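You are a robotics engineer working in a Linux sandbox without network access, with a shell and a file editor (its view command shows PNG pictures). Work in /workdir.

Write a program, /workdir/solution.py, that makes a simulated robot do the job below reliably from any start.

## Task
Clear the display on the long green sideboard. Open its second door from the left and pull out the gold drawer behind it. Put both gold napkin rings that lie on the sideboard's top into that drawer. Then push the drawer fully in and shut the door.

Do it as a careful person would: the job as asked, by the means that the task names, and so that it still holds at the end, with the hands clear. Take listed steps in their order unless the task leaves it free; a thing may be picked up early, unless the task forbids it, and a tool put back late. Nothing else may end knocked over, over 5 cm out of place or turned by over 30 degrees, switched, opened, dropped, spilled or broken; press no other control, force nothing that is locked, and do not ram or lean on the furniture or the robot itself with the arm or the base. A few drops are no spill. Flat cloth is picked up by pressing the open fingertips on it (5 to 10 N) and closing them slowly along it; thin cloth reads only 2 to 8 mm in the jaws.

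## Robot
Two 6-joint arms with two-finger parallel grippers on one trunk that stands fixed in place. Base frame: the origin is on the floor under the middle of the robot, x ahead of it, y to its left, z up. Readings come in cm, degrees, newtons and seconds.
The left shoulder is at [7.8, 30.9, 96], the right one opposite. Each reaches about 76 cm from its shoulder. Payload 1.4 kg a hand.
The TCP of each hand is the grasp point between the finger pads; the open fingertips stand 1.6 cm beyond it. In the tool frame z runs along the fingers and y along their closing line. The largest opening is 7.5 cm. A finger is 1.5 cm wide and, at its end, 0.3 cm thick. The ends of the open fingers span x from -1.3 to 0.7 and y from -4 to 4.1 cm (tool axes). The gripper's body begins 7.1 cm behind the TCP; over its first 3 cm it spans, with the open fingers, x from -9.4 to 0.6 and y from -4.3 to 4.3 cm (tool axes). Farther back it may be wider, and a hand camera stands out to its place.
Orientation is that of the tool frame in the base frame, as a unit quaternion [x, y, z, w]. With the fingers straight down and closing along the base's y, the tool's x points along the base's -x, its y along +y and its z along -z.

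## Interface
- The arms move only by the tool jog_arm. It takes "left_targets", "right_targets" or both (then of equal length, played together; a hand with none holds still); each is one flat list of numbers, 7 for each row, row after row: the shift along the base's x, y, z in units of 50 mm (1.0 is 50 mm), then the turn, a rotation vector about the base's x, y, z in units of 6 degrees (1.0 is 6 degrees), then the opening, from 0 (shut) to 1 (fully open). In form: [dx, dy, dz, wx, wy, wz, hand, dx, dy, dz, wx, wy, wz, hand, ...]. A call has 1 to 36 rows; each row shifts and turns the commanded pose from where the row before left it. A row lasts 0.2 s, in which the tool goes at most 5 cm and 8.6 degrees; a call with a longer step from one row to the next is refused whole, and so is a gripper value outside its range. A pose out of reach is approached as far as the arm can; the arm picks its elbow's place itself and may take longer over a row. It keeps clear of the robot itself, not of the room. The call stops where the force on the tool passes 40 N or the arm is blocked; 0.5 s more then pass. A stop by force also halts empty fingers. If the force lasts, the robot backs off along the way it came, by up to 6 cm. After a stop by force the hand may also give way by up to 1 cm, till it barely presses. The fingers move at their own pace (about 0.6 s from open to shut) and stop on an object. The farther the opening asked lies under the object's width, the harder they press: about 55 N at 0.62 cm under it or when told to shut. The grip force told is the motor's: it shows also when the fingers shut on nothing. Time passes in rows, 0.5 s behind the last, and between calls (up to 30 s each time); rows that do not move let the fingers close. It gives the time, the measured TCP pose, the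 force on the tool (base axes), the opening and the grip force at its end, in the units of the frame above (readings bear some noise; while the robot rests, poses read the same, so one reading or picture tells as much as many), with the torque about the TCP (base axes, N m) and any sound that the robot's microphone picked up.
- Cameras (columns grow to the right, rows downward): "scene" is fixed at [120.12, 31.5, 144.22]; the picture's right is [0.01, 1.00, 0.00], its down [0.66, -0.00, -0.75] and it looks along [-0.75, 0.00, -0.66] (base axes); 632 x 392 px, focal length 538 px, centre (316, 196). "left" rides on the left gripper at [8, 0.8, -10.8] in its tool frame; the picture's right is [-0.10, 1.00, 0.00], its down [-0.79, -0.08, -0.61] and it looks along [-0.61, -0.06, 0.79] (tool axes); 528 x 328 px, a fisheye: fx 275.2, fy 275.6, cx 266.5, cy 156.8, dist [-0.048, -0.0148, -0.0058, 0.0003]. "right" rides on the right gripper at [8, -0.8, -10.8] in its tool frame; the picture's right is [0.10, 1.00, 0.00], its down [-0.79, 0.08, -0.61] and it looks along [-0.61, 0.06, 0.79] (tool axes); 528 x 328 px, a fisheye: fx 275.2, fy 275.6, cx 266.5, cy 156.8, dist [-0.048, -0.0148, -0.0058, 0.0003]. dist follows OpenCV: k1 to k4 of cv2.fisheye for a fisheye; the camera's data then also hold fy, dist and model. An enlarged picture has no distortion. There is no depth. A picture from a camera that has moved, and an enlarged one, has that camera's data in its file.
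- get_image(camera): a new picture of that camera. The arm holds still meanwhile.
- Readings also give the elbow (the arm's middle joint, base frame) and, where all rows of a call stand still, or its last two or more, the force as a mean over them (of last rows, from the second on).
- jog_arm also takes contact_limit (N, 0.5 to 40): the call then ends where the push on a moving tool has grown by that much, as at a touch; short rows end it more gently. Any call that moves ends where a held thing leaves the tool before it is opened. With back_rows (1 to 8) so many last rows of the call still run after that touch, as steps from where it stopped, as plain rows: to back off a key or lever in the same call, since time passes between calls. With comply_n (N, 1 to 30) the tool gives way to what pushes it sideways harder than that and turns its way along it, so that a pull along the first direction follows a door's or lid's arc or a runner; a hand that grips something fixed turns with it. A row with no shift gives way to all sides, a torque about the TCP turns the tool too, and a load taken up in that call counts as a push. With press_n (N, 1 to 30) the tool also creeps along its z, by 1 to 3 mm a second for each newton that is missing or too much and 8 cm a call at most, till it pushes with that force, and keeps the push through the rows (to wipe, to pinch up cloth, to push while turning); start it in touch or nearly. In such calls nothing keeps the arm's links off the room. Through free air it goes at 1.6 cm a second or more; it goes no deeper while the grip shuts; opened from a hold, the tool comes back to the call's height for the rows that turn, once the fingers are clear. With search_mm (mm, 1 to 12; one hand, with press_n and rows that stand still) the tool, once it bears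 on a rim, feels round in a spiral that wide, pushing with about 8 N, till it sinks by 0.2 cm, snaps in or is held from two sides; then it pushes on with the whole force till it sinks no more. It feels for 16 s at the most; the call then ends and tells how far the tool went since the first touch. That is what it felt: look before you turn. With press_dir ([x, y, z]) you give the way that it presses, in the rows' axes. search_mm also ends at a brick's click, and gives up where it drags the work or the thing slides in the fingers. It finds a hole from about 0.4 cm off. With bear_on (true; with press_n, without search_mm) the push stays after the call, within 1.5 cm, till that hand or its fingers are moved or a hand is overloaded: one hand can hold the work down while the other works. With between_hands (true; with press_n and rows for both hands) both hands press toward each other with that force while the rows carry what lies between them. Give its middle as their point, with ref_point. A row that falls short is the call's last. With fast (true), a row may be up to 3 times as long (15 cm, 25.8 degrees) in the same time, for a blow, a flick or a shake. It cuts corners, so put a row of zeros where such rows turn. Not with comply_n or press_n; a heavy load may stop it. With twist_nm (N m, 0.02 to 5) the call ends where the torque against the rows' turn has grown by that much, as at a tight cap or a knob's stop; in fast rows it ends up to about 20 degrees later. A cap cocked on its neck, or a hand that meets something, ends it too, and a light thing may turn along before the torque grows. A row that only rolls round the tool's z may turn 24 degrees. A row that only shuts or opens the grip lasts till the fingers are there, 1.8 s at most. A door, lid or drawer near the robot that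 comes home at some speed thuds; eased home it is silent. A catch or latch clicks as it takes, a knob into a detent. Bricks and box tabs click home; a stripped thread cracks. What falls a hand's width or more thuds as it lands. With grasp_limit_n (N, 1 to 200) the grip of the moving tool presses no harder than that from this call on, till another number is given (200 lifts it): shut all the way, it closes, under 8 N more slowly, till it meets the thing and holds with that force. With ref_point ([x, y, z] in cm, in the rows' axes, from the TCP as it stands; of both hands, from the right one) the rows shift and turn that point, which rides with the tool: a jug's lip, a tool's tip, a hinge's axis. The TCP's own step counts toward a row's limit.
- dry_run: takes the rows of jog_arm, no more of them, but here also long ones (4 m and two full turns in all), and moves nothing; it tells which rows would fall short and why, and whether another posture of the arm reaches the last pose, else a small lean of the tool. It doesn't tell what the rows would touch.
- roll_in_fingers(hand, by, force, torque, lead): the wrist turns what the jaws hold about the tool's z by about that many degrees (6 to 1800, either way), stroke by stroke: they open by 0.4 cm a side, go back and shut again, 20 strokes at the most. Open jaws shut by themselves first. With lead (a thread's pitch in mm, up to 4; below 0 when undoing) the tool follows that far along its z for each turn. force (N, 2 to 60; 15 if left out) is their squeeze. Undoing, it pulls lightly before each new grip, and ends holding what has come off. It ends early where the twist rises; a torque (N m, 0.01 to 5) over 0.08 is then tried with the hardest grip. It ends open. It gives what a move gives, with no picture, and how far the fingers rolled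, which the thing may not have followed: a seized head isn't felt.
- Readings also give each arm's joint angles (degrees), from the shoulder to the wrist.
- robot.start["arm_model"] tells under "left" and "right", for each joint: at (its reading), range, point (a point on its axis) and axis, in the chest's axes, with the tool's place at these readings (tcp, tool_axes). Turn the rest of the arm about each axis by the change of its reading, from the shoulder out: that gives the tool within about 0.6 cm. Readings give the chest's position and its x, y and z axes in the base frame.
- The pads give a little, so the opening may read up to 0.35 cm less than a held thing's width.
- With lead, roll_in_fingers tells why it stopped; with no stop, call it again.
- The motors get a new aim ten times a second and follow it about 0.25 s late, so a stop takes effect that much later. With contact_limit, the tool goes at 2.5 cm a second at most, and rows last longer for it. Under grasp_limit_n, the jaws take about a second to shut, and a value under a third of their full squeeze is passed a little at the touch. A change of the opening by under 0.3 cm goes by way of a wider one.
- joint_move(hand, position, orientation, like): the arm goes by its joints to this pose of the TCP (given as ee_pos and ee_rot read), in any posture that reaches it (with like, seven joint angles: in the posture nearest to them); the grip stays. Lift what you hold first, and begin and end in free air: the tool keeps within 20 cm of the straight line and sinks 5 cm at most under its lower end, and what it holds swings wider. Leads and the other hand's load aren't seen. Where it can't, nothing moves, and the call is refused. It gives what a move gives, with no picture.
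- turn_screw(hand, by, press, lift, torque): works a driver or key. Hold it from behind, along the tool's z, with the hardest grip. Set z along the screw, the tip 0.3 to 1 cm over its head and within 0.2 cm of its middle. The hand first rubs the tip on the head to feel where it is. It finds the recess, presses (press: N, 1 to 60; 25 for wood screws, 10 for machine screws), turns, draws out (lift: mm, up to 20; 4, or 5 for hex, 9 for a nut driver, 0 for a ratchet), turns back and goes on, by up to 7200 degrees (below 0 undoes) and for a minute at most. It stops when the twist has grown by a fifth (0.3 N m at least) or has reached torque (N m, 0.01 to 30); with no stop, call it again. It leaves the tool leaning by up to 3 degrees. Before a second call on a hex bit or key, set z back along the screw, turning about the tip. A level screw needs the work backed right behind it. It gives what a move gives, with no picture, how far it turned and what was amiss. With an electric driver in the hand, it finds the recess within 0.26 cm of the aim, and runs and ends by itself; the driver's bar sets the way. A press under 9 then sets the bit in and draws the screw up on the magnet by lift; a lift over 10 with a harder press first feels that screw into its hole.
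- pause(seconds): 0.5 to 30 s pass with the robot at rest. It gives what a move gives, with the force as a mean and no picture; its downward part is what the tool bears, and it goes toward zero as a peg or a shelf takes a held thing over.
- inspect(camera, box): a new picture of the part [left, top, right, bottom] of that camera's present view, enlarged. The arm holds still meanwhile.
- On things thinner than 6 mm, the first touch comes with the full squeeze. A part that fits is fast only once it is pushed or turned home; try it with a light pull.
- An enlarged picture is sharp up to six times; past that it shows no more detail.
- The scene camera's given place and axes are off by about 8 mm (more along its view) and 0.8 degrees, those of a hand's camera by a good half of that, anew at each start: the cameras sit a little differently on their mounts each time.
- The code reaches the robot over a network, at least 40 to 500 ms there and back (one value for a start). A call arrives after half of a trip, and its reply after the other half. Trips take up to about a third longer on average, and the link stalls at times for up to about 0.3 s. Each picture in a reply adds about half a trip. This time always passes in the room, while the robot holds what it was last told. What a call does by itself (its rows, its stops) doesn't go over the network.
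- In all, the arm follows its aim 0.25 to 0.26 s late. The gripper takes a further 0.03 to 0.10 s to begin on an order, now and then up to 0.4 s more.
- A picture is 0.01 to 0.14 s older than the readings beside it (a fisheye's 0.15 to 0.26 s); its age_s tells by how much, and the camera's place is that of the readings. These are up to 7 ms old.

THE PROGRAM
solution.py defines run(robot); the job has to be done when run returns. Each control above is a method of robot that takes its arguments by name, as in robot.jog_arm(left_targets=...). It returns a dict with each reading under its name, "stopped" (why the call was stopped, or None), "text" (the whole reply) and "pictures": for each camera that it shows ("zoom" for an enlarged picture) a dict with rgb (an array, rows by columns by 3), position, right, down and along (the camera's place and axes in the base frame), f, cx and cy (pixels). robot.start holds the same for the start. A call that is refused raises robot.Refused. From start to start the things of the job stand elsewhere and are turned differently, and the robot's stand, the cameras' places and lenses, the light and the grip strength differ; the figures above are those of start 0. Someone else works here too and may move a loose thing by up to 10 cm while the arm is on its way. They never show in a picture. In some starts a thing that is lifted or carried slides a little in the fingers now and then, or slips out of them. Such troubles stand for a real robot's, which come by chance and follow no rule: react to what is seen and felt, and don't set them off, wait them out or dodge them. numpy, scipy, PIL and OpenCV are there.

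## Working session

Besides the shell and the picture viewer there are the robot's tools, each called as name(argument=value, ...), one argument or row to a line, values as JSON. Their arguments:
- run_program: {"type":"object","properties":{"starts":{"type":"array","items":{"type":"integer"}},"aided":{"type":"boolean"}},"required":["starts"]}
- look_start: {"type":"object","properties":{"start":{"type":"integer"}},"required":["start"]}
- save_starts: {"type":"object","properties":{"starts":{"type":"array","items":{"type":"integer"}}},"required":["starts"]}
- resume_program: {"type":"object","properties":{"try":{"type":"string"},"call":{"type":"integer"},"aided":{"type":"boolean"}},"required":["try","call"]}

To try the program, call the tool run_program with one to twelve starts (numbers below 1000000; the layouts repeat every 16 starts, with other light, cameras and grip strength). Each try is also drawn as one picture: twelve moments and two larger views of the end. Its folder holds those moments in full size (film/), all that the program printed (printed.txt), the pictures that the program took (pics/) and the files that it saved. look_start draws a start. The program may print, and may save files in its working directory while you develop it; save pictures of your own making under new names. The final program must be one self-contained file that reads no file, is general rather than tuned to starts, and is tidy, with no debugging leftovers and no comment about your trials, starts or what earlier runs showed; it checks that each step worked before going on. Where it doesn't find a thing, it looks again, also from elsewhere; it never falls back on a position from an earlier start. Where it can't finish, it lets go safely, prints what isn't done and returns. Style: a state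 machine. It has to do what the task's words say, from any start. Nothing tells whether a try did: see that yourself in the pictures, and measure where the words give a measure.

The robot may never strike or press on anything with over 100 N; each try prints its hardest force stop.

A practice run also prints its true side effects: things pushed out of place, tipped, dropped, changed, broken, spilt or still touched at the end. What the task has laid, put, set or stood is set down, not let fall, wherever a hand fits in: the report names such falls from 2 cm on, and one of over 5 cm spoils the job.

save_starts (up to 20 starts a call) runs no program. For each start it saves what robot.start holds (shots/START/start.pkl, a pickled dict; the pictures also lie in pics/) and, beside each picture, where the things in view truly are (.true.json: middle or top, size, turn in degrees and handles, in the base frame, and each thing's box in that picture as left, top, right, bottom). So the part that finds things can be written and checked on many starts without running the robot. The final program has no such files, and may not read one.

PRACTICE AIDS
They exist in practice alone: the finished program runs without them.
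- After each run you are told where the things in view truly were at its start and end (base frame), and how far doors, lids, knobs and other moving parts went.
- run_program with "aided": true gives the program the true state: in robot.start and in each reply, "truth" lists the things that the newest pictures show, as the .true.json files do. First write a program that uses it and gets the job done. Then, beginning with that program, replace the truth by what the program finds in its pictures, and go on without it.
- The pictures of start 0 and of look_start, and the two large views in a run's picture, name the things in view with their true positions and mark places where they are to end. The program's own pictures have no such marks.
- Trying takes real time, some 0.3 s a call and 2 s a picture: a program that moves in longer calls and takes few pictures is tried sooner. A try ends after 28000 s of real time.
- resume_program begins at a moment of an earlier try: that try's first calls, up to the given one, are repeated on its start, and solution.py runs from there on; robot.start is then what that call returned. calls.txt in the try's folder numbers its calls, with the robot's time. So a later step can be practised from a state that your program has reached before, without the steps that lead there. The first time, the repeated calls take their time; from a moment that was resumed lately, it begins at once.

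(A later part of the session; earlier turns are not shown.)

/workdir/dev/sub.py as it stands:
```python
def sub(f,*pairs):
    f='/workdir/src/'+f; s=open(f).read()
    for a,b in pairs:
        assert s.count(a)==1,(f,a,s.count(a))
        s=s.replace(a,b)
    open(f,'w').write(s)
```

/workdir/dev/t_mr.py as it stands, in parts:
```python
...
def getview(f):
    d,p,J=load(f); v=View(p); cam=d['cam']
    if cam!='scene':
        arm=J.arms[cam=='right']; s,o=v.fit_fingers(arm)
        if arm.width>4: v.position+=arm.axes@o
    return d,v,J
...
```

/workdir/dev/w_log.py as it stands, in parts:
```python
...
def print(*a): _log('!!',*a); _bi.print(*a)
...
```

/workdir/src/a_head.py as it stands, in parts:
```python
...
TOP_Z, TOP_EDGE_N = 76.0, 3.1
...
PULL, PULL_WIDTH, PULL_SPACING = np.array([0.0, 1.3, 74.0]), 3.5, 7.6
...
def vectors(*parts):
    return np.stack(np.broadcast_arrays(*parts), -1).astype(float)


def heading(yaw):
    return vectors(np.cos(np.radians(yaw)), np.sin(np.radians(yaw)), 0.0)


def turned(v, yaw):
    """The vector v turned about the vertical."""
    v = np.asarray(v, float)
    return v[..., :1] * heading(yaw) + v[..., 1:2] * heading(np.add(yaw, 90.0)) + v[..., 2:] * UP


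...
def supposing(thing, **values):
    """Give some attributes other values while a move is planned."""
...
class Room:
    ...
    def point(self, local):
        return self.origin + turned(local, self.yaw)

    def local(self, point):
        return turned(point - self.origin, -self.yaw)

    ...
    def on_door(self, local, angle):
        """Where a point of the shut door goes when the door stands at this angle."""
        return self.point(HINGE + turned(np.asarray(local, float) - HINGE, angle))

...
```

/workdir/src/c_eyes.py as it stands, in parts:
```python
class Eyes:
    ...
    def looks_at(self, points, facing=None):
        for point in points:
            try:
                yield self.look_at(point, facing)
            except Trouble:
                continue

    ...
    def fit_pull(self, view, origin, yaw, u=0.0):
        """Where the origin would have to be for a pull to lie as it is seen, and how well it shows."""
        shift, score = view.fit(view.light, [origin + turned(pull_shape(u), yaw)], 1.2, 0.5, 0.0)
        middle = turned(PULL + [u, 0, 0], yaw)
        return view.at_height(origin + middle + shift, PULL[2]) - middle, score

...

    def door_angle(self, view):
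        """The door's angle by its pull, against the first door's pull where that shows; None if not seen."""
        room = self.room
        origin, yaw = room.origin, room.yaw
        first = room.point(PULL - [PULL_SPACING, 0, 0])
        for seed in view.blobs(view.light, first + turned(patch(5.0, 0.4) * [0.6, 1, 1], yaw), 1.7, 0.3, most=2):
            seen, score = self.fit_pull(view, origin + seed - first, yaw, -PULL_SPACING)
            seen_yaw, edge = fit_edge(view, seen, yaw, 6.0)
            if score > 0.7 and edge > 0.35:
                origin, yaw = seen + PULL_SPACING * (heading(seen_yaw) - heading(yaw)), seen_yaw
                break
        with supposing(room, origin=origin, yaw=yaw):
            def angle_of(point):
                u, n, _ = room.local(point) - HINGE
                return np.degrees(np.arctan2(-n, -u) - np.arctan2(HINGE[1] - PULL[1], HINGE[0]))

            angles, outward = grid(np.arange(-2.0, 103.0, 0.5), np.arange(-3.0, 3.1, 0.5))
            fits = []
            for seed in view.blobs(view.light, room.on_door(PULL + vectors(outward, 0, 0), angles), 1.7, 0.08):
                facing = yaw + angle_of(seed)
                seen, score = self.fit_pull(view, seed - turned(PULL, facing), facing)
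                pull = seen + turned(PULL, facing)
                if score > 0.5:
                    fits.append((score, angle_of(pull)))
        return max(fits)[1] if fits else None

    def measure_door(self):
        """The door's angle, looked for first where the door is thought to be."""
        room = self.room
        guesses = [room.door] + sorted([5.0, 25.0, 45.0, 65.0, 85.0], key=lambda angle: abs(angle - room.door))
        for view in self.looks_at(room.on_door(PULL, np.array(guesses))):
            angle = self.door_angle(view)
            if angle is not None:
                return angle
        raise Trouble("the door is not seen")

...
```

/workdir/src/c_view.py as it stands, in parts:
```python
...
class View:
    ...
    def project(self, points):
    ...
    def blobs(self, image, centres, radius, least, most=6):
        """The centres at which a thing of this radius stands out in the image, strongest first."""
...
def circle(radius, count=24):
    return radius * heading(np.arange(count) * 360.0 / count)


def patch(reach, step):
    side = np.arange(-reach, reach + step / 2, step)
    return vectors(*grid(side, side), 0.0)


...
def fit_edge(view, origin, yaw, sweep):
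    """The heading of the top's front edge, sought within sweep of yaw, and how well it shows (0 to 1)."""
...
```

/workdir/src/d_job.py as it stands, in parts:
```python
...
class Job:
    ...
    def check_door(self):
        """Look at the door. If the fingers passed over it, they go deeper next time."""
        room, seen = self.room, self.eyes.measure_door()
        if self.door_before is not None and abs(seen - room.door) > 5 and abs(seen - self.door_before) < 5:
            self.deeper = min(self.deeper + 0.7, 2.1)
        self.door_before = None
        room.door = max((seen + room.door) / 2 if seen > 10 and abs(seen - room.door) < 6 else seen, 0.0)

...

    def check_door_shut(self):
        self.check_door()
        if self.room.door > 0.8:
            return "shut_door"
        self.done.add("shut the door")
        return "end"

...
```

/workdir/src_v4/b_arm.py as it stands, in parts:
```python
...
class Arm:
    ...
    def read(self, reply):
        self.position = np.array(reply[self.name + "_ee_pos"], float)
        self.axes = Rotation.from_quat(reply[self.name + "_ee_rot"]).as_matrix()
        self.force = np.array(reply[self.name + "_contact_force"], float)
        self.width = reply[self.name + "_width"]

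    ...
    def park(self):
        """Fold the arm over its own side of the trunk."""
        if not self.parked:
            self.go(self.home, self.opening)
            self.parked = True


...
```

```bash
cd /workdir && cat dev/w_log.py; ls runs | tail -30; awk '/== shut_door/{f=1} f' runs/035_start26/log.txt | cut -c1-170 | head -90
```

```text
# ======== dev wrapper: logging
import pickle as _pk, time as _tm, traceback as _tb, builtins as _bi, copy as _cp
np.set_printoptions(precision=2, suppress=True, linewidth=200)
_LOG=[]
def _log(*a):
    with open('log.txt','a') as f: f.write(' '.join(map(str,a)).replace('array','').replace('np.float64','').replace('np.float32','')+'\n')
def print(*a): _log('!!',*a); _bi.print(*a)
def _plain(room):
    d=dict(vars(room)); d['rings']=[tuple(r) for r in room.rings]; d['stowed']=[tuple(r) for r in room.stowed]; return _cp.deepcopy(d)
class _Spy:
    def __init__(s,r): s._r=r; s.start=r.start; s.Refused=getattr(r,'Refused',Exception); s.truth={}; s.last=r.start; s.n=0; s.label=''; s.take(r.start)
    def take(s,o):
        if 'left_ee_pos' in o: s.last=o
        for n in {t['name'] for t in o.get('truth',[]) or []}: s.truth[n]=[t for t in o['truth'] if t['name']==n]
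    def __getattr__(s,k):
        f=getattr(s._r,k)
        def g(**kw):
            o=f(**kw); s.n+=1; s.take(o)
            if k=='jog_arm':
                a='left' if 'left_targets' in kw else 'right'
                ex=[l for l in o['text'].split('\n') if l and not l.startswith(('left_','right_','time','chest','left joints','right joints','stops so far'))]
                s.pending=(o,a,len(kw[a+'_targets'])//7,ex)
            if k in('get_image','inspect'):
                for c,p in o['pictures'].items():
                    d={kk:v for kk,v in p.items() if kk!='rgb'}
                    _pk.dump(dict(pic=d,png=cv2.imencode('.png',p['rgb'])[1],cam=kw['camera'],label=s.label,truth=o.get('truth'),alltruth=dict(s.truth),state={kk:v for kk,v in s.last.items() if kk not in('pictures','truth','text')},
                        room=_plain(_J.room),scene_origin=_J.eyes.scene_origin),open(f'v{s.n:03d}_{s.label}.pkl','wb'))
            return o
        return g
_send=Arm.send
def _send2(s,rows,**kw):
    st=_send(s,rows,**kw); o,a,n,ex=s.robot.pending; r=s.room
    loc=(lambda p:r.local(p)) if r.origin is not None else (lambda p:p)
    _log(f"  #{s.robot.n} {o['time']:.0f}s {a[0]} n={len(rows)}",loc(s.position).round(1),'lag',turned(s.position-s.command,-r.yaw).round(1),'F',turned(s.force,-r.yaw).round(0),'w',s.width,'t%.0f'%np.degrees(np.arccos(-s.axes[2,2])),'e%.0f'%s.joints[2],[e[:330 if ("reach" in e or "passed" in e) else 60] for e in ex] or '')
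    return st
Arm.send=_send2
def _true(s):
    tr=s.robot.truth; return [tr[n][0]['now'] for n in('second sideboard door','coaster drawer') if n in tr]
def _wrap(cls,name):
    f=getattr(cls,name)
    def g(s,*a,**k):
        t=_tm.process_time()
        if cls is Job: _log('==',name,f'#{s.robot.n}'); s.robot.label=name
        out='raised'
        try: out=f(s,*a,**k); return out
        finally:
            R=s.room
            if cls is Job: _log('   end',name,f'cpu {_tm.process_time()-t:.1f}','door %.1f drawer %.1f'%(R.door,R.drawer),'true',_true(s))
            elif name=='survey' and out!='raised':
                _log(f' -- survey #{s.robot.n}',[[(R.local(r.centre).round(1),'flat' if r.axis[2]>.5 else 'SIDE %.0f'%(np.degrees(np.arctan2(r.axis[1],r.axis[0]))-R.yaw)) for r in l] for l in out],'orn',[R.local(o)[:2].round() for o in R.ornaments],'co',[R.local(o)[:2].round() for o in R.coasters],'TRUE',[R.local(np.array(t['centre'])).round(1) for t in s.robot.truth.get('napkin ring',[])])
            elif name=='measure_ring' and isinstance(out,Ring): _log(f' -- ring #{s.robot.n}',R.local(out.centre).round(1),out.axis.round(1),'orn',[R.local(o)[:2].round() for o in R.ornaments],'TRUE',[R.local(np.array(t['centre'])).round(1) for t in s.robot.truth.get('napkin ring',[])])
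            else: _log(f' -- {name} #{s.robot.n}',out,_true(s) if name=='door_angle' else (R.origin,R.yaw) if name in('find_front','measure_pulls') else '')
    setattr(cls,name,g)
for _n in Job.STATES: _wrap(Job,_n)
for _n in 'find_front measure_pulls door_angle measure_knob survey measure_ring'.split(): _wrap(Eyes,_n)
def run(robot):
    global _J
    _J=Job(_Spy(robot))
    try: _J.run()
    except Exception: print(_tb.format_exc()[-900:])
031_start53027
031_start64036
031_start75045
031_start86054
031_start97063
032_start152108
032_start163117
032_start174126
032_start185135
032_start296010
032_start307017
032_start418023
032_start529011
032_start640012
032_start751021
032_start862030
032_start973039
033_start130090
033_start296010
033_start751021
034_start296010
034_start3
034_start751021
034_start9
035_start1
035_start2
035_start26
035_start751021
035_start8
035_start9
== shut_door #204
  #205 342s r n=19 [ 52.7 -27.4  78.5] lag [ 0.1  0.1 -0.1] F [-0.  4. -3.] w 0.0 t15 e116 
  #206 345s r n=13 [ 52.8 -27.5  73. ] lag [0.2 0.1 0.5] F [-2.  1.  4.] w 0.0 t15 e118 
  #207 348s r n=12 [ 44.  -28.1  72.9] lag [ 0.3 -0.2  0.3] F [ 2. -2. -1.] w 0.0 t15 e119 
  #208 351s r n=12 [ 35.2 -25.8  72.8] lag [ 0.3 -0.   0.4] F [ 3. -4.  3.] w 0.0 t16 e106 
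  #209 357s r n=26 [ 18.2 -27.4  72.6] lag [ 0.2 -0.1  0.5] F [-0.  3.  2.] w 0.0 t35 e104 
  #210 361s r n=17 [ 10.1 -17.1  72.1] lag [ 0.  -0.5  0.4] F [ 3. -4.  4.] w 0.0 t60 e88 
  #211 366s r n=24 [17.  -3.1 72.2] lag [-0.1 -0.1  0.6] F [-1.  1.  0.] w 0.0 t71 e70 ['heard: click']
  #213 377s r n=45 [23.1 -1.1 71.2] lag [ 0.3 -0.5 -0.3] F [-2.  3. -3.] w 0.0 t70 e73 
  #214 379s r n=8 [23. -0. 72.] lag [ 0.2 -0.4  0.6] F [ 1. -3.  2.] w 0.0 t71 e71 
  #215 381s r n=6 [22.8  0.9 72.6] lag [-0.  -0.3  1.1] F [ 2. -4.  3.] w 0.0 t72 e68 
  #216 383s r n=6 [22.7  1.4 72.6] lag [-0.1 -0.6  1.1] F [ 4. -9.  8.] w 0.0 t72 e66 
  #217 384s r n=6 [22.5  1.4 72.6] lag [0. 0. 0.] F [ 0. -1. -0.] w 0.0 t71 e65 ['stopped in row 4 (right hand): the force on the tool changed']
  #218 386s r n=17 [22.4  1.4 72.5] lag [0. 0. 0.] F [ 0. -0. -0.] w 0.0 t71 e65 ['stopped in row 6 (right hand): the force on the tool changed']
  #219 388s r n=8 [22.8 -1.  79. ] lag [ 0.4  0.1 -0.5] F [ 0.  4. -6.] w 0.0 t71 e79 
   end shut_door cpu 2.4 door 0.0 drawer 0.0 true [-0.0, -0.0]
== check_door_shut #219
  #220 391s r n=8 [ 11.2 -11.4  87.9] lag [ 0.5 -0.  -1.5] F [ 1. -2. -3.] w 7.5 t39 e39 
 -- door_angle #222 2.711770244645946 [-0.0, -0.0]
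   end check_door_shut cpu 1.0 door 2.7 drawer 0.0 true [-0.0, -0.0]
== shut_door #222
  #223 396s r n=7 [ 6.7 -6.5 78.8] lag [0.  0.2 0.8] F [-1.  2.  2.] w 0.0 t72 e63 
  #224 396s r n=1 [ 6.8 -6.6 78.1] lag [0.2 0.3 0.8] F [0. 1. 2.] w 0.0 t72 e64 
  #225 400s r n=13 [ 6.9 -6.9 71.7] lag [0.3 0.  0.4] F [ 4. -4.  4.] w 0.0 t71 e58 
  #226 402s r n=8 [11.  -3.5 71.7] lag [-0.  -0.   0.4] F [ 2. -4.  3.] w 0.0 t71 e58 
  #228 412s r n=46 [16.6 -1.1 70.8] lag [-0.1 -0.4 -0.8] F [-3.  4. -4.] w 0.0 t70 e61 
  #229 415s r n=8 [16.6  0.2 71.9] lag [-0.2 -0.   0.4] F [ 2. -4.  2.] w 0.0 t71 e58 
  #230 416s r n=6 [16.5  1.1 72.4] lag [-0.3  0.1  0.9] F [ 3. -7.  4.] w 0.0 t72 e55 
  #231 418s r n=6 [16.3  1.5 72.5] lag [0. 0. 0.] F [ 1. -1.  1.] w 0.0 t72 e53 ['stopped in row 6 (right hand): the force on the tool changed']
  #232 420s r n=11 [16.1  1.5 72.5] lag [0. 0. 0.] F [-0.  1. -1.] w 0.0 t71 e52 ['stopped in row 6 (right hand): the force on the tool changed']
  #233 422s r n=17 [15.9  1.5 72.5] lag [0. 0. 0.] F [ 1. -2.  1.] w 0.0 t71 e52 ['stopped in row 7 (right hand): the force on the tool changed']
  #234 425s r n=8 [16.2 -0.8 78.7] lag [ 0.3  0.2 -0.8] F [-5.  9. -6.] w 0.0 t71 e66 
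   end shut_door cpu 1.2 door 0.0 drawer 0.0 true [-0.0, -0.0]
== check_door_shut #234
  #235 428s r n=7 [ 11.2 -11.3  88. ] lag [ 0.5  0.2 -1.3] F [-5.  6. -1.] w 7.5 t39 e39 
 -- door_angle #237 2.6762431819098538 [-0.0, -0.0]
   end check_door_shut cpu 0.9 door 2.7 drawer 0.0 true [-0.0, -0.0]
== shut_door #237
  #238 432s r n=7 [ 6.4 -6.6 78.8] lag [-0.2  0.1  0.8] F [-1.  0.  2.] w 0.0 t71 e63 
  #239 433s r n=1 [ 6.6 -6.7 78.1] lag [-0.3  0.1  0.8] F [-1.  0.  1.] w 0.0 t71 e63 
  #240 436s r n=13 [ 6.9 -6.9 71.6] lag [ 0.  -0.1  0.3] F [ 5. -7.  5.] w 0.0 t71 e58 
  #241 438s r n=8 [11.3 -3.3 71.6] lag [-0.   0.   0.3] F [ 1. -2.  2.] w 0.0 t71 e58 
  #243 449s r n=46 [17.  -0.9 70.5] lag [-0.  -0.3 -1.1] F [-2.  3. -4.] w 0.0 t70 e60 
  #244 451s r n=8 [17.   0.2 71.4] lag [-0.1 -0.2 -0.2] F [ 2. -3. -2.] w 0.0 t71 e58 
  #245 453s r n=6 [16.7  1.3 72.4] lag [-0.3  0.1  0.8] F [ 2. -4.  3.] w 0.0 t72 e55 
  #246 455s r n=6 [16.3  1.4 72.3] lag [0. 0. 0.] F [-0.  0. -0.] w 0.0 t71 e53 ['stopped in row 6 (right hand): the force on the tool changed']
  #247 456s r n=11 [16.1  1.4 72.3] lag [0. 0. 0.] F [-0.  2.  1.] w 0.0 t71 e52 ['stopped in row 6 (right hand): the force on the tool changed']
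  #248 459s r n=8 [16.7 -0.9 78.6] lag [ 0.6  0.2 -0.7] F [ 0.  0. -2.] w 0.0 t71 e68 
   end shut_door cpu 1.3 door 0.0 drawer 0.0 true [-0.0, -0.0]
== check_door_shut #248
  #249 461s r n=7 [ 11.1 -11.4  88.3] lag [ 0.4  0.  -1.1] F [-7.  9. -0.] w 7.45 t40 e40 
 -- door_angle #251 2.661694605830171 [-0.0, -0.0]
   end check_door_shut cpu 0.8 door 2.7 drawer 0.0 true [-0.0, -0.0]
== shut_door #251
  #252 466s r n=6 [ 6.7 -6.6 78.8] lag [0.  0.1 0.7] F [-1. -0.  2.] w 0.0 t72 e64 
  #253 466s r n=1 [ 6.7 -6.7 78. ] lag [0.1 0.1 0.7] F [ 1. -1.  2.] w 0.0 t72 e64 
  #254 470s r n=13 [ 6.9 -6.9 71.5] lag [ 0.3 -0.1  0.2] F [ 4. -4.  4.] w 0.0 t71 e58 
  #255 472s r n=8 [11.3 -3.4 71.5] lag [ 0.2 -0.   0.2] F [ 3. -6.  4.] w 0.0 t71 e58 
  #257 482s r n=46 [17.  -0.9 70.8] lag [ 0.2 -0.2 -0.9] F [-3.  4. -4.] w 0.0 t70 e61 
  #258 484s r n=8 [16.9  0.2 71.8] lag [ 0.1 -0.1  0.1] F [ 3. -6.  1.] w 0.0 t71 e58 
  #259 486s r n=6 [16.6  1.3 72.6] lag [-0.2  0.1  0.9] F [ 3. -6.  4.] w 0.0 t72 e55 
  #260 488s r n=6 [16.3  1.5 72.4] lag [0. 0. 0.] F [ 1. -1.  1.] w 0.0 t72 e53 ['stopped in row 6 (right hand): the force on the tool changed']
  #261 490s r n=11 [16.3  1.5 72.4] lag [0. 0. 0.] F [ 0. -2. -0.] w 0.0 t71 e53 ['stopped in row 5 (right hand): the force on the tool changed']
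  #262 492s r n=8 [16.6 -0.9 78.7] lag [ 0.4  0.2 -0.8] F [-2.  5. -4.] w 0.0 t71 e68 
   end shut_door cpu 1.0 door 0.0 drawer 0.0 true [-0.0, -0.0]
== check_door_shut #262
  #263 495s r n=7 [ 11.2 -11.4  88.2] lag [ 0.5  0.  -1.2] F [-5.  5. -2.] w 7.46 t39 e40 
 -- door_angle #265 2.6907737689255313 [-0.0, -0.0]
   end check_door_shut cpu 0.8 door 2.7 drawer 0.0 true [-0.0, -0.0]
== shut_door #265
  #266 499s r n=7 [ 6.5 -6.8 78.8] lag [-0.2 -0.1  0.8] F [-2. -0.  2.] w 0.0 t71 e64 
  #267 500s r n=1 [ 6.7 -6.8 78. ] lag [-0.1 -0.1  0.7] F [ 1. -1.  2.] w 0.0 t71 e64 
  #268 503s r n=13 [ 6.8 -6.8 71.6] lag [ 0.  -0.2  0.3] F [ 5. -7.  5.] w 0.0 t71 e58 
  #269 506s r n=8 [11.2 -3.2 71.7] lag [-0.  -0.   0.4] F [ 1. -2.  2.] w 0.0 t71 e58 
  #271 516s r n=46 [16.9 -0.7 70.7] lag [-0.  -0.2 -0.8] F [-3.  5. -4.] w 0.0 t70 e60 
  #272 518s r n=8 [16.8  0.5 71.8] lag [-0.2 -0.   0.3] F [ 2. -6.  3.] w 0.0 t71 e57 
  #273 520s r n=6 [16.7  1.3 72. ] lag [-0.2 -0.   0.5] F [ 2. -5.  2.] w 0.0 t72 e54 
  #274 522s r n=6 [16.5  1.4 71.9] lag [0. 0. 0.] F [0. 0. 0.] w 0.0 t71 e53 ['stopped in row 5 (right hand): the force on the tool changed']
  #275 524s r n=11 [15.8  1.3 71.3] lag [0. 0. 0.] F [ 1. -1.  1.] w 0.0 t69 e49 ['stopped in row 11 (right hand): the force on the tool change']
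  #276 527s r n=8 [16.2 -0.8 77.6] lag [ 0.4  0.3 -0.6] F [-4.  7. -4.] w 0.0 t69 e65 
   end shut_door cpu 1.1 door 0.0 drawer 0.0 true [-0.0, -0.0]
== check_door_shut #276
  #277 530s r n=7 [ 11.2 -11.3  88.1] lag [ 0.5  0.1 -1.3] F [-0.  0. -2.] w 7.5 t39 e40 
 -- door_angle #279 2.712115332219855 [-0.0, -0.0]
   end check_door_shut cpu 1.6 door 2.7 drawer 0.0 true [-0.0, -0.0]
== shut_door #279
  #280 535s r n=7 [ 6.7 -6.4 78.9] lag [-0.   0.3  0.9] F [ 1. -0.  4.] w 0.0 t72 e63 
  #281 536s r n=1 [ 6.7 -6.6 78. ] lag [0.1 0.4 0.8] F [ 2. -3.  2.] w 0.0 t72 e63 
  #282 539s r n=13 [ 7.  -6.9 71.5] lag [0.3 0.1 0.3] F [ 4. -5.  3.] w 0.0 t71 e59 
  #283 541s r n=8 [11.  -3.5 71.7] lag [-0.1  0.1  0.5] F [ 2. -4.  3.] w 0.0 t72 e58 
```

```bash
cd /workdir && cat dev/t_door.py; cat dev/pk.py; ls runs/035_start26/pics | tail -20
```

```text
exec(open('dev/t_mr.py').read().split("if __name__=='__main__':\n  T=[]")[0])
F=sorted(glob.glob('runs/02[3-9]*/v*_check_door_*.pkl')+glob.glob('runs/03*/v*_check_door_*.pkl')); E=[]
for f in F:
    d,v,J=getview(f); t=[x['now'] for x in d['truth'] or [] if x['name']=='second sideboard door']
    if not t: continue
    a=J.eyes.door_angle(v); E.append((f[5:-20],t[0],np.nan if a is None else a-t[0]))
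e=np.array([x[2] for x in E]); t=np.array([x[1] for x in E])
for m in (t<2,t>=2): print(m.sum(),'none',np.isnan(e[m]).sum(),'sd %.2f'%np.nanstd(e[m]),np.sort(np.nan_to_num(abs(e[m])))[::-1][:9])
# montage of logged pictures: pk.py COLS WIDTH run:n ...
import sys,glob,pickle,cv2,numpy as np
cols,w=int(sys.argv[1]),int(sys.argv[2]); T=[]
for a in sys.argv[3:]:
    r,ns=a.split(':')
    for n in ns.split(','):
        d=pickle.load(open(glob.glob(f'runs/{r}/v{int(n):03d}_*.pkl')[0],'rb'))
        t=cv2.resize(cv2.imdecode(d['png'],1)[...,::-1],(w,w*328//528),interpolation=cv2.INTER_AREA); cv2.putText(t,f'{r[9:]}:{n}',(3,14),0,0.5,(0,255,255),1); T.append(t)
while len(T)%cols: T.append(0*T[0])
cv2.imwrite('v/a.png',np.vstack([np.hstack(T[i:i+cols]) for i in range(0,len(T),cols)]))
206_left.json
206_left.png
219_left.json
219_left.png
222_left.json
222_left.png
238_right.json
238_right.png
260_right.json
260_right.png
276_right.json
276_right.png
292_right.json
292_right.png
307_right.json
307_right.png
322_right.json
322_right.png
338_right.json
338_right.png
```

```bash
cd /workdir && cat dev/t_mr.py | head -30; python3 dev/pk.py 1 1056 035_start26:222; ls runs/*/v*check_door_shut*.pkl | wc -l
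```

```text
import sys; A=sys.argv[1:]; sys.argv=sys.argv[:1]
exec(open('dev/t_k2.py').read().split("if __name__")[0])
def getview(f):
    d,p,J=load(f); v=View(p); cam=d['cam']
    if cam!='scene':
        arm=J.arms[cam=='right']; s,o=v.fit_fingers(arm)
        if arm.width>4: v.position+=arm.axes@o
    return d,v,J
if __name__=='__main__':
  T=[]
  for a in A:
    r,ns=a.split(':')
    for n in ns.split(','):
        d,v,J=getview(glob.glob(f'runs/{r}/v{int(n):03d}_*.pkl')[0]); room=J.room
        tr=[np.array(t['centre']) for t in d['alltruth']['napkin ring']]; arm=J.arms[d['cam']=='right']
        c=min(tr,key=lambda t:np.linalg.norm(t-arm.position))
        seeds=v.blobs(v.gold,c+patch(3.5,0.35)@v.frame(c),RING_RADIUS,0.0,most=3)
        o=[]
        for s in seeds:
            sc,rg=J.eyes.fit_ring(v,s)
            around=circle(RING_RADIUS,12)[:,:2]@v.frame(s)[:2]; co,mi,ou=(v.sample(v.gold,s+k*around) for k in(.25,.55,1.5))
            o.append((s-c,'con %.2f'%((co+mi).mean()/2-np.sort(ou)[7]),'score %.2f'%sc,rg.centre-c,rg.axis[2]))
        print(n,*o,sep='\n    ')
        px=v.project(c).astype(int); x0=np.clip(px[0]-100,0,328); y0=np.clip(px[1]-70,0,188)
        g=np.clip((v.gold-np.median(v.gold))*200+60,0,255).astype(np.uint8)
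        T.append(np.vstack([cv2.imdecode(d['png'],1)[y0:y0+140,x0:x0+200,::-1],cv2.cvtColor(g[y0:y0+140,x0:x0+200],8)]))
  cv2.imwrite('v/a.png',np.hstack(T))
81
```

View /workdir/v/a.png

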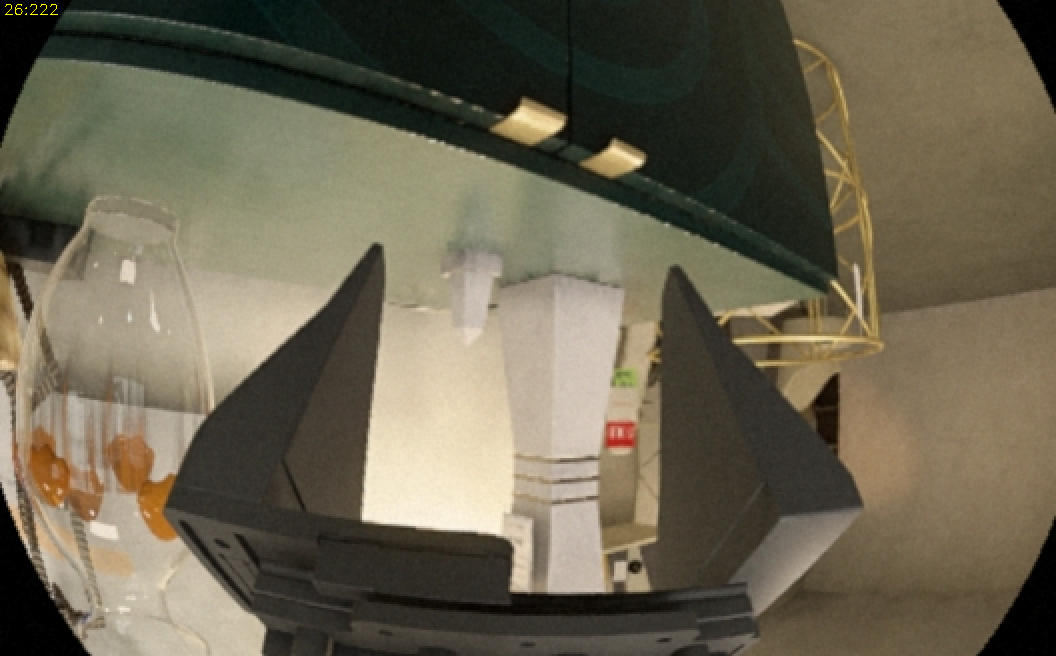

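```bash
cd /workdir && cat dev/t_k2.py | head -30; cat > dev/t_door2.py <<'EOF'
exec(open('dev/t_mr.py').read().split("if __name__=='__main__':\n  T=[]")[0])
for f in A:
    d,view,J=getview(f); room=J.room; self=J.eyes
    origin,yaw=room.origin,room.yaw
    first = room.point(PULL - [PULL_SPACING, 0, 0])
    print(f,'cam',room.local(view.position))
    for seed in view.blobs(view.light, first + turned(patch(5.0, 0.4) * [0.6, 1, 1], yaw), 1.7, 0.1, most=4):
        seen, score = self.fit_pull(view, origin + seed - first, yaw, -PULL_SPACING)
        seen_yaw, edge = fit_edge(view, seen, yaw, 6.0)
        print('  seed',room.local(seed),'seen',room.local(seen),'score %.2f'%score,'dyaw %.1f'%(seen_yaw-yaw),'edge %.2f'%edge)
    print('  angle',self.door_angle(view))
EOF
python3 dev/t_door2.py runs/035_start26/v222*.pkl runs/035_start26/v237*.pkl
```

```text
import pickle,sys,glob,numpy as np
src=''.join(open(f).read() for f in ['src/a_head.py','src/b_arm.py','src/c_view.py','src/c_eyes.py','src/d_job.py']); exec(src)
np.set_printoptions(precision=2, suppress=True, linewidth=200)
def load(f):
    d=pickle.load(open(f,'rb')); p=dict(d['pic'],rgb=cv2.imdecode(d['png'],1))
    class R: start=d['state']; Refused=RuntimeError
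    J=Job(R()); vars(J.room).update(d['room']); J.room.rings=[Ring(*r) for r in J.room.rings]; J.room.stowed=[Ring(*r) for r in J.room.stowed]
    return d,p,J
if __name__=='__main__':
  T=[]
  for a in sys.argv[1:]:
    r,n=a.split(':'); fs=sorted(glob.glob(f'runs/{r}*/v*.pkl')); f=[x for x in fs if int(x.split('/v')[-1][:3])==int(n)][0]
    d,p,J=load(f); cam=d['cam']; arm=J.arms[cam=='right']; best=(0,None); alls=[]
    for g in fs:
        if g>f: break
        d2,p2,J2=load(g)
        if d2['cam']==cam and J2.arms[cam=='right'].width>4:
            fit=View(p2).fit_fingers(J2.arms[cam=='right']); alls.append(fit)
            if best[0]<0.85: best=max(best,fit,key=lambda x:x[0])
    v=View(p); own=v.fit_fingers(arm); v.position+=arm.axes@best[1]
    J.eyes.view=lambda c:v
    k=J.room.point(J.eyes.measure_knob(arm)); kt=arm.axes.T@(k-arm.position)
    print(a,'knob in tool',kt,'range %.2f'%np.linalg.norm(k-v.position),'mount',best[0].round(2),best[1],'this picture',own[0].round(2),own[1])
    im=cv2.cvtColor(p['rgb'],cv2.COLOR_RGB2BGR); im=(255*(im/255.)**0.6).astype(np.uint8); c=v.project(k).astype(int); S=4; x0,y0=c[0]-65,c[1]-45
    t=cv2.resize(im[y0:y0+100,x0:x0+130],None,fx=S,fy=S,interpolation=cv2.INTER_CUBIC)
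    P=lambda X:(((v.project(X)-[x0,y0])+.5)*S-.5).round().astype(np.int32)
    for q in P(v.outline(k+ball_shape(KNOB_RADIUS),16)[0]): cv2.circle(t,tuple(map(int,q)),1,(0,0,255),-1)
    for s in(-1,1):
        for q in P(arm.position+((FINGER_OUTLINE+[0,arm.width/2,0])*[1,s,1])@arm.axes.T): cv2.circle(t,tuple(map(int,q)),2,(0,255,0),-1)
    cv2.putText(t,a,(3,14),0,0.5,(0,255,255),1); T.append(t)
runs/035_start26/v222_check_door_shut.pkl cam [ 19.61 -20.89  91.1 ]
  seed [-4.6 -2.5 74. ] seen [ 4.33 -3.29  0.  ] score 0.68 dyaw 8.9 edge 0.37
  seed [-8.92 -3.3  74.  ] seen [-2.08 -4.94  0.  ] score 0.17 dyaw 6.9 edge 0.26
  angle 2.853081322071725
runs/035_start26/v237_check_door_shut.pkl cam [ 19.76 -20.6   91.31]
  seed [-4.6 -2.5 74. ] seen [ 4.16 -3.21  0.  ] score 0.66 dyaw 8.9 edge 0.41
  seed [-9.16 -3.3  74.  ] seen [-2.94 -4.91  0.  ] score 0.19 dyaw 8.8 edge 0.37
  angle 2.7579965667288335
```

```bash
cd /workdir && cat > /tmp/e.py <<'EOF'
exec(open('dev/sub.py').read())
sub('c_eyes.py',
('''        """The door's angle by its pull, against the first door's pull where that shows; None if not seen."""
        room = self.room
        origin, yaw = room.origin, room.yaw
        first = room.point(PULL - [PULL_SPACING, 0, 0])
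        for seed in view.blobs(view.light, first + turned(patch(5.0, 0.4) * [0.6, 1, 1], yaw), 1.7, 0.3, most=2):
            seen, score = self.fit_pull(view, origin + seed - first, yaw, -PULL_SPACING)
            seen_yaw, edge = fit_edge(view, seen, yaw, 6.0)
            if score > 0.7 and edge > 0.35:
                origin, yaw = seen + PULL_SPACING * (heading(seen_yaw) - heading(yaw)), seen_yaw
                break
        with supposing(room, origin=origin, yaw=yaw):
''','''        """The door's angle by its pull; None if that is not seen.

        A small angle can only be told against the first door's pull in the same picture.
        """
        room = self.room
        front = self.front_in(view)
        origin, yaw = front or (room.origin, room.yaw)
        with supposing(room, origin=origin, yaw=yaw):
'''),
('''        return max(fits)[1] if fits else None
''','''        return max(fits)[1] if fits and (front or max(fits)[1] > 8) else None
'''),
('''    def door_angle(self, view):
''','''    def front_in(self, view):
        """The sideboard's origin and heading as this view shows them by the first door's pull, or None."""
        room, offset = self.room, PULL - [PULL_SPACING, 0, 0]
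        for seed in view.blobs(view.light, room.point(offset + patch(5.0, 0.4) * [0.7, 1, 1]), 1.7, 0.3, most=2):
            yaw = room.yaw
            for sweep in (12.0, 3.0):
                origin, score = self.fit_pull(view, seed - turned(offset, yaw), yaw, -PULL_SPACING)
                seed = origin + turned(offset, yaw)
                yaw, edge = fit_edge(view, origin, yaw, sweep)
            if score > 0.65 and edge > 0.35:
                return seed - turned(offset, yaw), yaw
        return None

    def door_angle(self, view):
'''))
EOF
cp -r src src_v5; python3 /tmp/e.py
cat > dev/t_door.py <<'EOF'
exec(open('dev/t_mr.py').read().split("if __name__=='__main__':\n  T=[]")[0])
F=sorted(glob.glob('runs/01[5-9]*/v*_check_door_*.pkl')+glob.glob('runs/02*/v*_check_door_*.pkl')+glob.glob('runs/03*/v*_check_door_*.pkl')); E=[]
for f in F:
    try: d,v,J=getview(f)
    except Exception as x: continue
    t=[x['now'] for x in d['truth'] or [] if x['name']=='second sideboard door']
    if not t: continue
    a=J.eyes.door_angle(v); fr=J.eyes.front_in(v) if hasattr(J.eyes,'front_in') else None
    E.append((f[5:-4],t[0],np.nan if a is None else a-t[0],fr is not None,J.room.local(v.position)))
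e=np.array([x[2] for x in E]); t=np.array([x[1] for x in E]); r=np.array([x[3] for x in E])
for m in (t<2,(t>=2)&(t<40),t>=40): print(m.sum(),'ref',r[m].sum(),'none',np.isnan(e[m]).sum(),'sd %.2f'%np.nanstd(e[m]),np.sort(np.nan_to_num(abs(e[m])))[::-1][:9])
for x in E:
    if np.isnan(x[2]) or abs(x[2])>(0.6 if x[1]<2 else 5): print(x[0],'true %.1f err %.1f'%x[1:3],x[3],x[4])
EOF
time python3 dev/t_door.py
```

```text
51 ref 37 none 14 sd 0.06 [0.16 0.15 0.13 0.12 0.1  0.1  0.1  0.1  0.09]
47 ref 35 none 0 sd 1.55 [4.49 4.48 4.43 4.39 4.15 1.53 1.53 1.38 1.38]
72 ref 1 none 20 sd 2.88 [5.84 5.73 5.13 5.09 4.55 4.48 4.47 4.47 4.45]
019_start7/v130_check_door_shut true 0.0 err nan False [-9.91 -6.42 98.66]
022_start41/v037_check_door_open true 87.4 err nan False [ 21.45 -32.09  91.55]
022_start41/v040_check_door_open true 87.4 err nan False [ 22.13 -33.62  89.67]
022_start41/v140_check_door_shut true -0.0 err nan False [ -8.07  -2.35 100.89]
024_start26/v140_check_door_shut true -0.0 err nan False [ 19.57 -20.88  92.27]
027_start64/v141_check_door_shut true -0.0 err nan False [-9.75 -7.61 99.77]
027_start72/v034_check_door_open true 88.6 err nan False [ 21.37 -39.52  96.74]
027_start72/v037_check_door_open true 88.6 err nan False [ 21.7  -40.04  94.07]
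027_start72/v040_check_door_open true 88.6 err nan False [ 14.11 -37.95  99.43]
027_start73/v036_check_door_open true 87.9 err nan False [ 20.52 -31.53  91.11]
027_start73/v039_check_door_open true 87.9 err nan False [ 21.3  -32.91  89.32]
027_start73/v145_check_door_shut true -0.0 err nan False [ -8.75  -3.48 101.03]
027_start77/v138_check_door_shut true -0.0 err nan False [-9.77 -7.96 99.81]
030_start123/v036_check_door_open true 88.5 err nan False [ 26.36 -40.63  93.26]
034_start9/v034_check_door_open true 89.1 err nan False [ 20.01 -31.36  91.85]
034_start9/v037_check_door_open true 89.1 err nan False [ 20.76 -32.79  90.04]
034_start9/v267_check_door_shut true 87.9 err nan False [ -7.96  -3.25 101.86]
034_start9/v270_check_door_shut true 87.9 err nan True [ -8.17  -6.   102.01]
034_start9/v273_check_door_shut true 87.9 err nan False [ -4.16 -15.92 102.15]
034_start9/v276_check_door_shut true 87.9 err -5.1 False [  2.02 -24.51 100.18]
034_start9/v296_check_door_shut true 84.1 err nan False [ -8.09  -2.97 102.04]
034_start9/v299_check_door_shut true 84.1 err -5.8 False [ -8.4   -5.58 102.08]
034_start9/v317_check_door_shut true -0.0 err nan False [ -8.07  -3.18 101.89]
035_start26/v222_check_door_shut true -0.0 err nan False [ 19.61 -20.89  91.1 ]
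035_start26/v237_check_door_shut true -0.0 err nan False [ 19.76 -20.6   91.31]
035_start26/v251_check_door_shut true -0.0 err nan False [ 19.58 -20.92  91.33]
035_start26/v265_check_door_shut true -0.0 err nan False [ 19.87 -20.89  91.34]
035_start26/v279_check_door_shut true -0.0 err nan False [ 19.7  -20.74  91.13]
035_start26/v294_check_door_shut true -0.0 err nan False [ 19.61 -20.72  91.41]
035_start9/v033_check_door_open true 89.3 err nan False [ 20.05 -31.47  91.88]
035_start9/v036_check_door_open true 89.3 err nan False [ 20.74 -32.94  90.13]
035_start9/v196_check_door_shut true 85.9 err nan False [ -8.53  -2.94 101.97]
035_start9/v199_check_door_shut true 85.9 err nan False [ -8.74  -5.53 102.14]
035_start9/v202_check_door_shut true 85.9 err nan False [ -4.72 -15.4  102.29]
035_start9/v205_check_door_shut true 85.9 err -5.1 False [  1.52 -23.95 100.38]
035_start9/v224_check_door_shut true 80.8 err nan False [ -8.39  -3.19 102.13]
035_start9/v227_check_door_shut true 80.8 err -5.7 False [ -8.41  -5.68 102.37]
035_start9/v243_check_door_shut true -0.0 err nan False [ -8.44  -3.24 102.3 ]
real	0m56.224s
user	0m54.821s
sys	0m1.355s
```

```bash
cd /workdir && cat > dev/t_door2.py <<'EOF'
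exec(open('dev/t_mr.py').read().split("if __name__=='__main__':\n  T=[]")[0])
T=[]
for a in A:
    f=glob.glob('runs/'+a+'*.pkl')[0]
    d,view,J=getview(f); room=J.room; self=J.eyes
    offset=PULL - [PULL_SPACING, 0, 0]
    print(a,'cam',room.local(view.position))
    im=cv2.imdecode(d['png'],1)[...,::-1].copy()
    for seed in view.blobs(view.light, room.point(offset + patch(5.0, 0.4) * [0.7, 1, 1]), 1.7, 0.1, most=2):
        yaw = room.yaw; o=[room.local(seed)]
        cv2.circle(im,tuple(map(int,view.project(seed))),3,(0,0,255),-1)
        for sweep in (12.0, 3.0):
            origin, score = self.fit_pull(view, seed - turned(offset, yaw), yaw, -PULL_SPACING)
            seed = origin + turned(offset, yaw)
            yaw, edge = fit_edge(view, origin, yaw, sweep)
            o.append('score %.2f dyaw %.1f edge %.2f'%(score,yaw-room.yaw,edge))
        print('   ',*o)
        for p in view.project(origin+turned(vectors(np.arange(-50,100,3.),TOP_EDGE_N,TOP_Z),yaw)): cv2.circle(im,tuple(map(int,p)),1,(255,0,255),-1)
    T.append(im)
while len(T)%2: T.append(0*T[0])
cv2.imwrite('v/a.png',np.vstack([np.hstack(T[i:i+2]) for i in range(0,len(T),2)]))
EOF
python3 dev/t_door2.py 019_start7/v130 022_start41/v140 027_start64/v141 027_start77/v138 035_start26/v222 035_start9/v243
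```

```text
019_start7/v130 cam [-9.91 -6.42 98.66]
    [-6.9  1.9 74. ] score 0.66 dyaw 3.9 edge 0.26 score 0.65 dyaw 4.0 edge 0.26
    [-8.86  6.3  74.  ] score 0.23 dyaw -9.4 edge 0.09 score 0.17 dyaw -10.0 edge 0.09
022_start41/v140 cam [ -8.07  -2.35 100.89]
027_start64/v141 cam [-9.75 -7.61 99.77]
    [-7.18  1.9  74.  ] score 0.68 dyaw -3.0 edge 0.29 score 0.69 dyaw -2.7 edge 0.28
027_start77/v138 cam [-9.77 -7.96 99.81]
    [-6.9  0.7 74. ] score 0.66 dyaw -1.6 edge 0.34 score 0.65 dyaw -1.5 edge 0.33
    [-9.42  6.3  74.  ] score 0.27 dyaw -3.8 edge 0.08 score 0.27 dyaw -2.3 edge 0.11
035_start26/v222 cam [ 19.61 -20.89  91.1 ]
    [-4.1 -2.9 74. ] score 0.65 dyaw 11.9 edge 0.73 score 0.60 dyaw 12.1 edge 0.73
    [-8.86 -3.3  74.  ] score 0.17 dyaw 11.8 edge 0.68 score 0.20 dyaw 12.0 edge 0.66
035_start9/v243 cam [ -8.44  -3.24 102.3 ]
```

View /workdir/v/a.png

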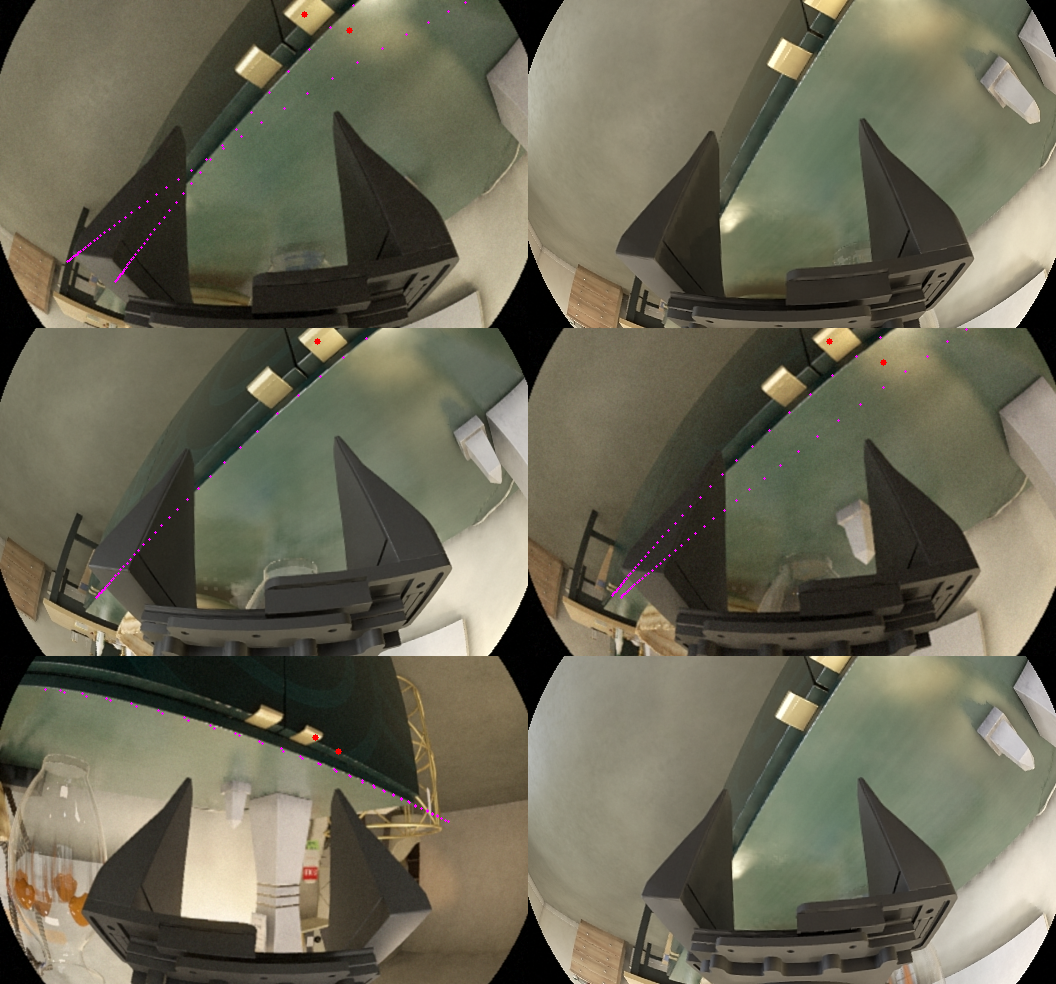

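```bash
cd /workdir && cat > /tmp/e.py <<'EOF'
exec(open('dev/sub.py').read())
sub('c_eyes.py',
("            if score > 0.65 and edge > 0.35:\n                return seed","            if score > 0.55 and edge > 0.2:\n                return seed"),
('''        for view in self.looks_at(room.on_door(PULL, np.array(guesses))):
            angle = self.door_angle(view)
            if angle is not None:
                return angle
''','''        for guess in guesses:
            shut = guess < 10       # then both pulls and the top's edge have to be in the picture
            point = room.on_door(PULL - [shut * PULL_SPACING / 2, 0, 0], guess)
            for view in self.looks_at([point], room.yaw + 90 if shut else None):
                angle = self.door_angle(view)
                if angle is not None:
                    return angle
'''))
sub('d_job.py',
('''    def check_door_shut(self):
        self.check_door()
''','''    def check_door_shut(self):
        self.busy.park()
        self.check_door()
'''))
EOF
python3 /tmp/e.py; python3 dev/t_door.py | grep -v "true 8[0-9]"; cat dev/fake.py
```

```text
51 ref 48 none 3 sd 0.07 [0.2  0.19 0.16 0.15 0.15 0.15 0.14 0.13 0.12]
47 ref 39 none 0 sd 1.56 [4.49 4.48 4.43 4.39 4.15 1.53 1.53 1.38 1.38]
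72 ref 2 none 20 sd 2.76 [5.73 5.13 5.09 4.55 4.48 4.47 4.47 4.45 4.44]
022_start41/v140_check_door_shut true -0.0 err nan False [ -8.07  -2.35 100.89]
034_start9/v317_check_door_shut true -0.0 err nan False [ -8.07  -3.18 101.89]
035_start9/v243_check_door_shut true -0.0 err nan False [ -8.44  -3.24 102.3 ]
# kinematic dry run of the planners with a perfect fake robot
import pickle,json,sys,time,numpy as np
src=''.join(open(f).read() for f in ['src/a_head.py','src/b_arm.py','src/c_view.py','src/c_eyes.py','src/d_job.py']); exec(src)
np.set_printoptions(precision=1, suppress=True, linewidth=200)
class Fake:
    Refused=RuntimeError
    def __init__(s,st): s.start=st; s.s={k:v for k,v in st.items()}; s.state=''; s.log=[]
    def jog_arm(s,**kw):
        a='left' if 'left_targets' in kw else 'right'; rows=np.reshape(kw[a+'_targets'],(-1,7)); arm=J.arms[a=='right']
        p=np.array(s.s[a+'_ee_pos']);R=Rotation.from_quat(s.s[a+'_ee_rot']); Q=[]
        for r in rows:
            assert np.linalg.norm(r[:3])<=1 and np.linalg.norm(r[3:6])<=8.6/6
            p=p+5*r[:3];R=Rotation.from_rotvec(np.radians(6*r[3:6]))*R; Q.append(arm.solve(p,R.as_matrix()))
        Q=np.array(Q); m=np.minimum(Q-JOINT_LOW,JOINT_HIGH-Q).min(0)
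        if (m<[1,1,3,1,1,1]).any(): print('     !! margin',s.state,a,m)
        w=rows[-1,6]*7.5
        if w==0: w={'pull_door_ajar':3.4,'pull_drawer':1.7,'grip_knob':1.7,'pick_ring':4.3,'stow_ring':4.3}.get(s.state,0)
        s.s[a+'_ee_pos']=p;s.s[a+'_ee_rot']=R.as_quat();s.s[a+'_width']=w; s.log.append((a,Q[-1],R.as_matrix()))
        return dict(s.s,stopped=None,text='')
Real=Eyes
class Eyes(Real):
    def view(s,c): return None
    def find_front(s,c): s.room.origin=ORG*[1,1,0]+np.r_[RNG.normal(size=2)*NOISE,0]; s.room.yaw=YAW+RNG.normal()*NOISE; s.room.ornaments=list(ORN); return True
    def measure_pulls(s,arm): return np.zeros(3)
    def measure_ring(s,arm,ring,d): return ring
    def door_angle(s,v): return s.room.door
    def measure_knob(s,v,d): return KNOB-[0,s.room.drawer if s.robot.state!='check_drawer_in' else 0,0]
    def survey(s,v):
        if s.robot.state=='check_ring':
            k=np.argmin([np.linalg.norm(r.centre-J.picked) for r in RINGS]); RINGS[k]=Ring(s.room.stowed[-1].centre,UP)
        s.room.coasters=[s.room.point([u,17.8-s.room.drawer,64.4]) for u in (4.8,36.6)] if s.room.drawer>5 else []
        return [r for r in RINGS if r.centre[2]>75],[r for r in RINGS if r.centre[2]<75]
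Job.press_home=staticmethod(lambda arm,position,axes,push: arm.follow(position,axes))
def wrap(n):
    f=getattr(Job,n)
    def g(s):
        s.robot.state=n; t=time.time(); s.robot.log=[]
        if n=='stow_ring': s.picked=s.busy.position
        try: return f(s)
        finally:
            L=s.robot.log
            if L and VERB and n!='find_sideboard': print(f'  {n:16s}',L[-1][0],f'{time.time()-t:.1f}s door {s.room.door:.0f} drawer {s.room.drawer:.0f} tilts',[int(np.degrees(np.arctan2(-l[2][2,0],-l[2][2,2]))) for l in L][-7:],'elbow min %.0f'%min(l[1][2] for l in L))
    setattr(Job,n,g)
for n in Job.STATES: wrap(n)
import os
VERB=int(os.environ.get('V',0)); NOISE=float(os.environ.get('N',0)); RNG=np.random.default_rng(int(os.environ.get('S',0)))
def setup(k):
    global ORG,YAW,RINGS,ORN
    st=pickle.load(open(f'shots/{k}/start.pkl','rb')); T={}
    for c in ['scene','left','right']:
        for t in json.load(open(f'shots/{k}/pics/000_{c}.true.json'))['things']: T[(t['name'],tuple(t['centre']))]=t
    d=[t for t in T.values() if 'second' in t['name']][0]; ORG=np.array(d['handles'][0]); YAW=float(np.round(np.degrees(np.arctan2(*(np.array(d['pivot'])-ORG)[[1,0]]))/45)*45)
    RINGS=[Ring(np.array(t['centre']),UP) for t in T.values() if 'ring' in t['name']]; ORN=[np.array(t['centre']) for t in T.values() if 'obel' in t['name']]
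    if k%16==10: ORN=[ORG*[1,1,0]+turned([-10,23,78.],YAW)]
    return st
if __name__=='__main__':
  for k in map(int,sys.argv[1:]):
    st=setup(k); print('start',k,end=' '); J=Job(Fake(st)); J.run()
```

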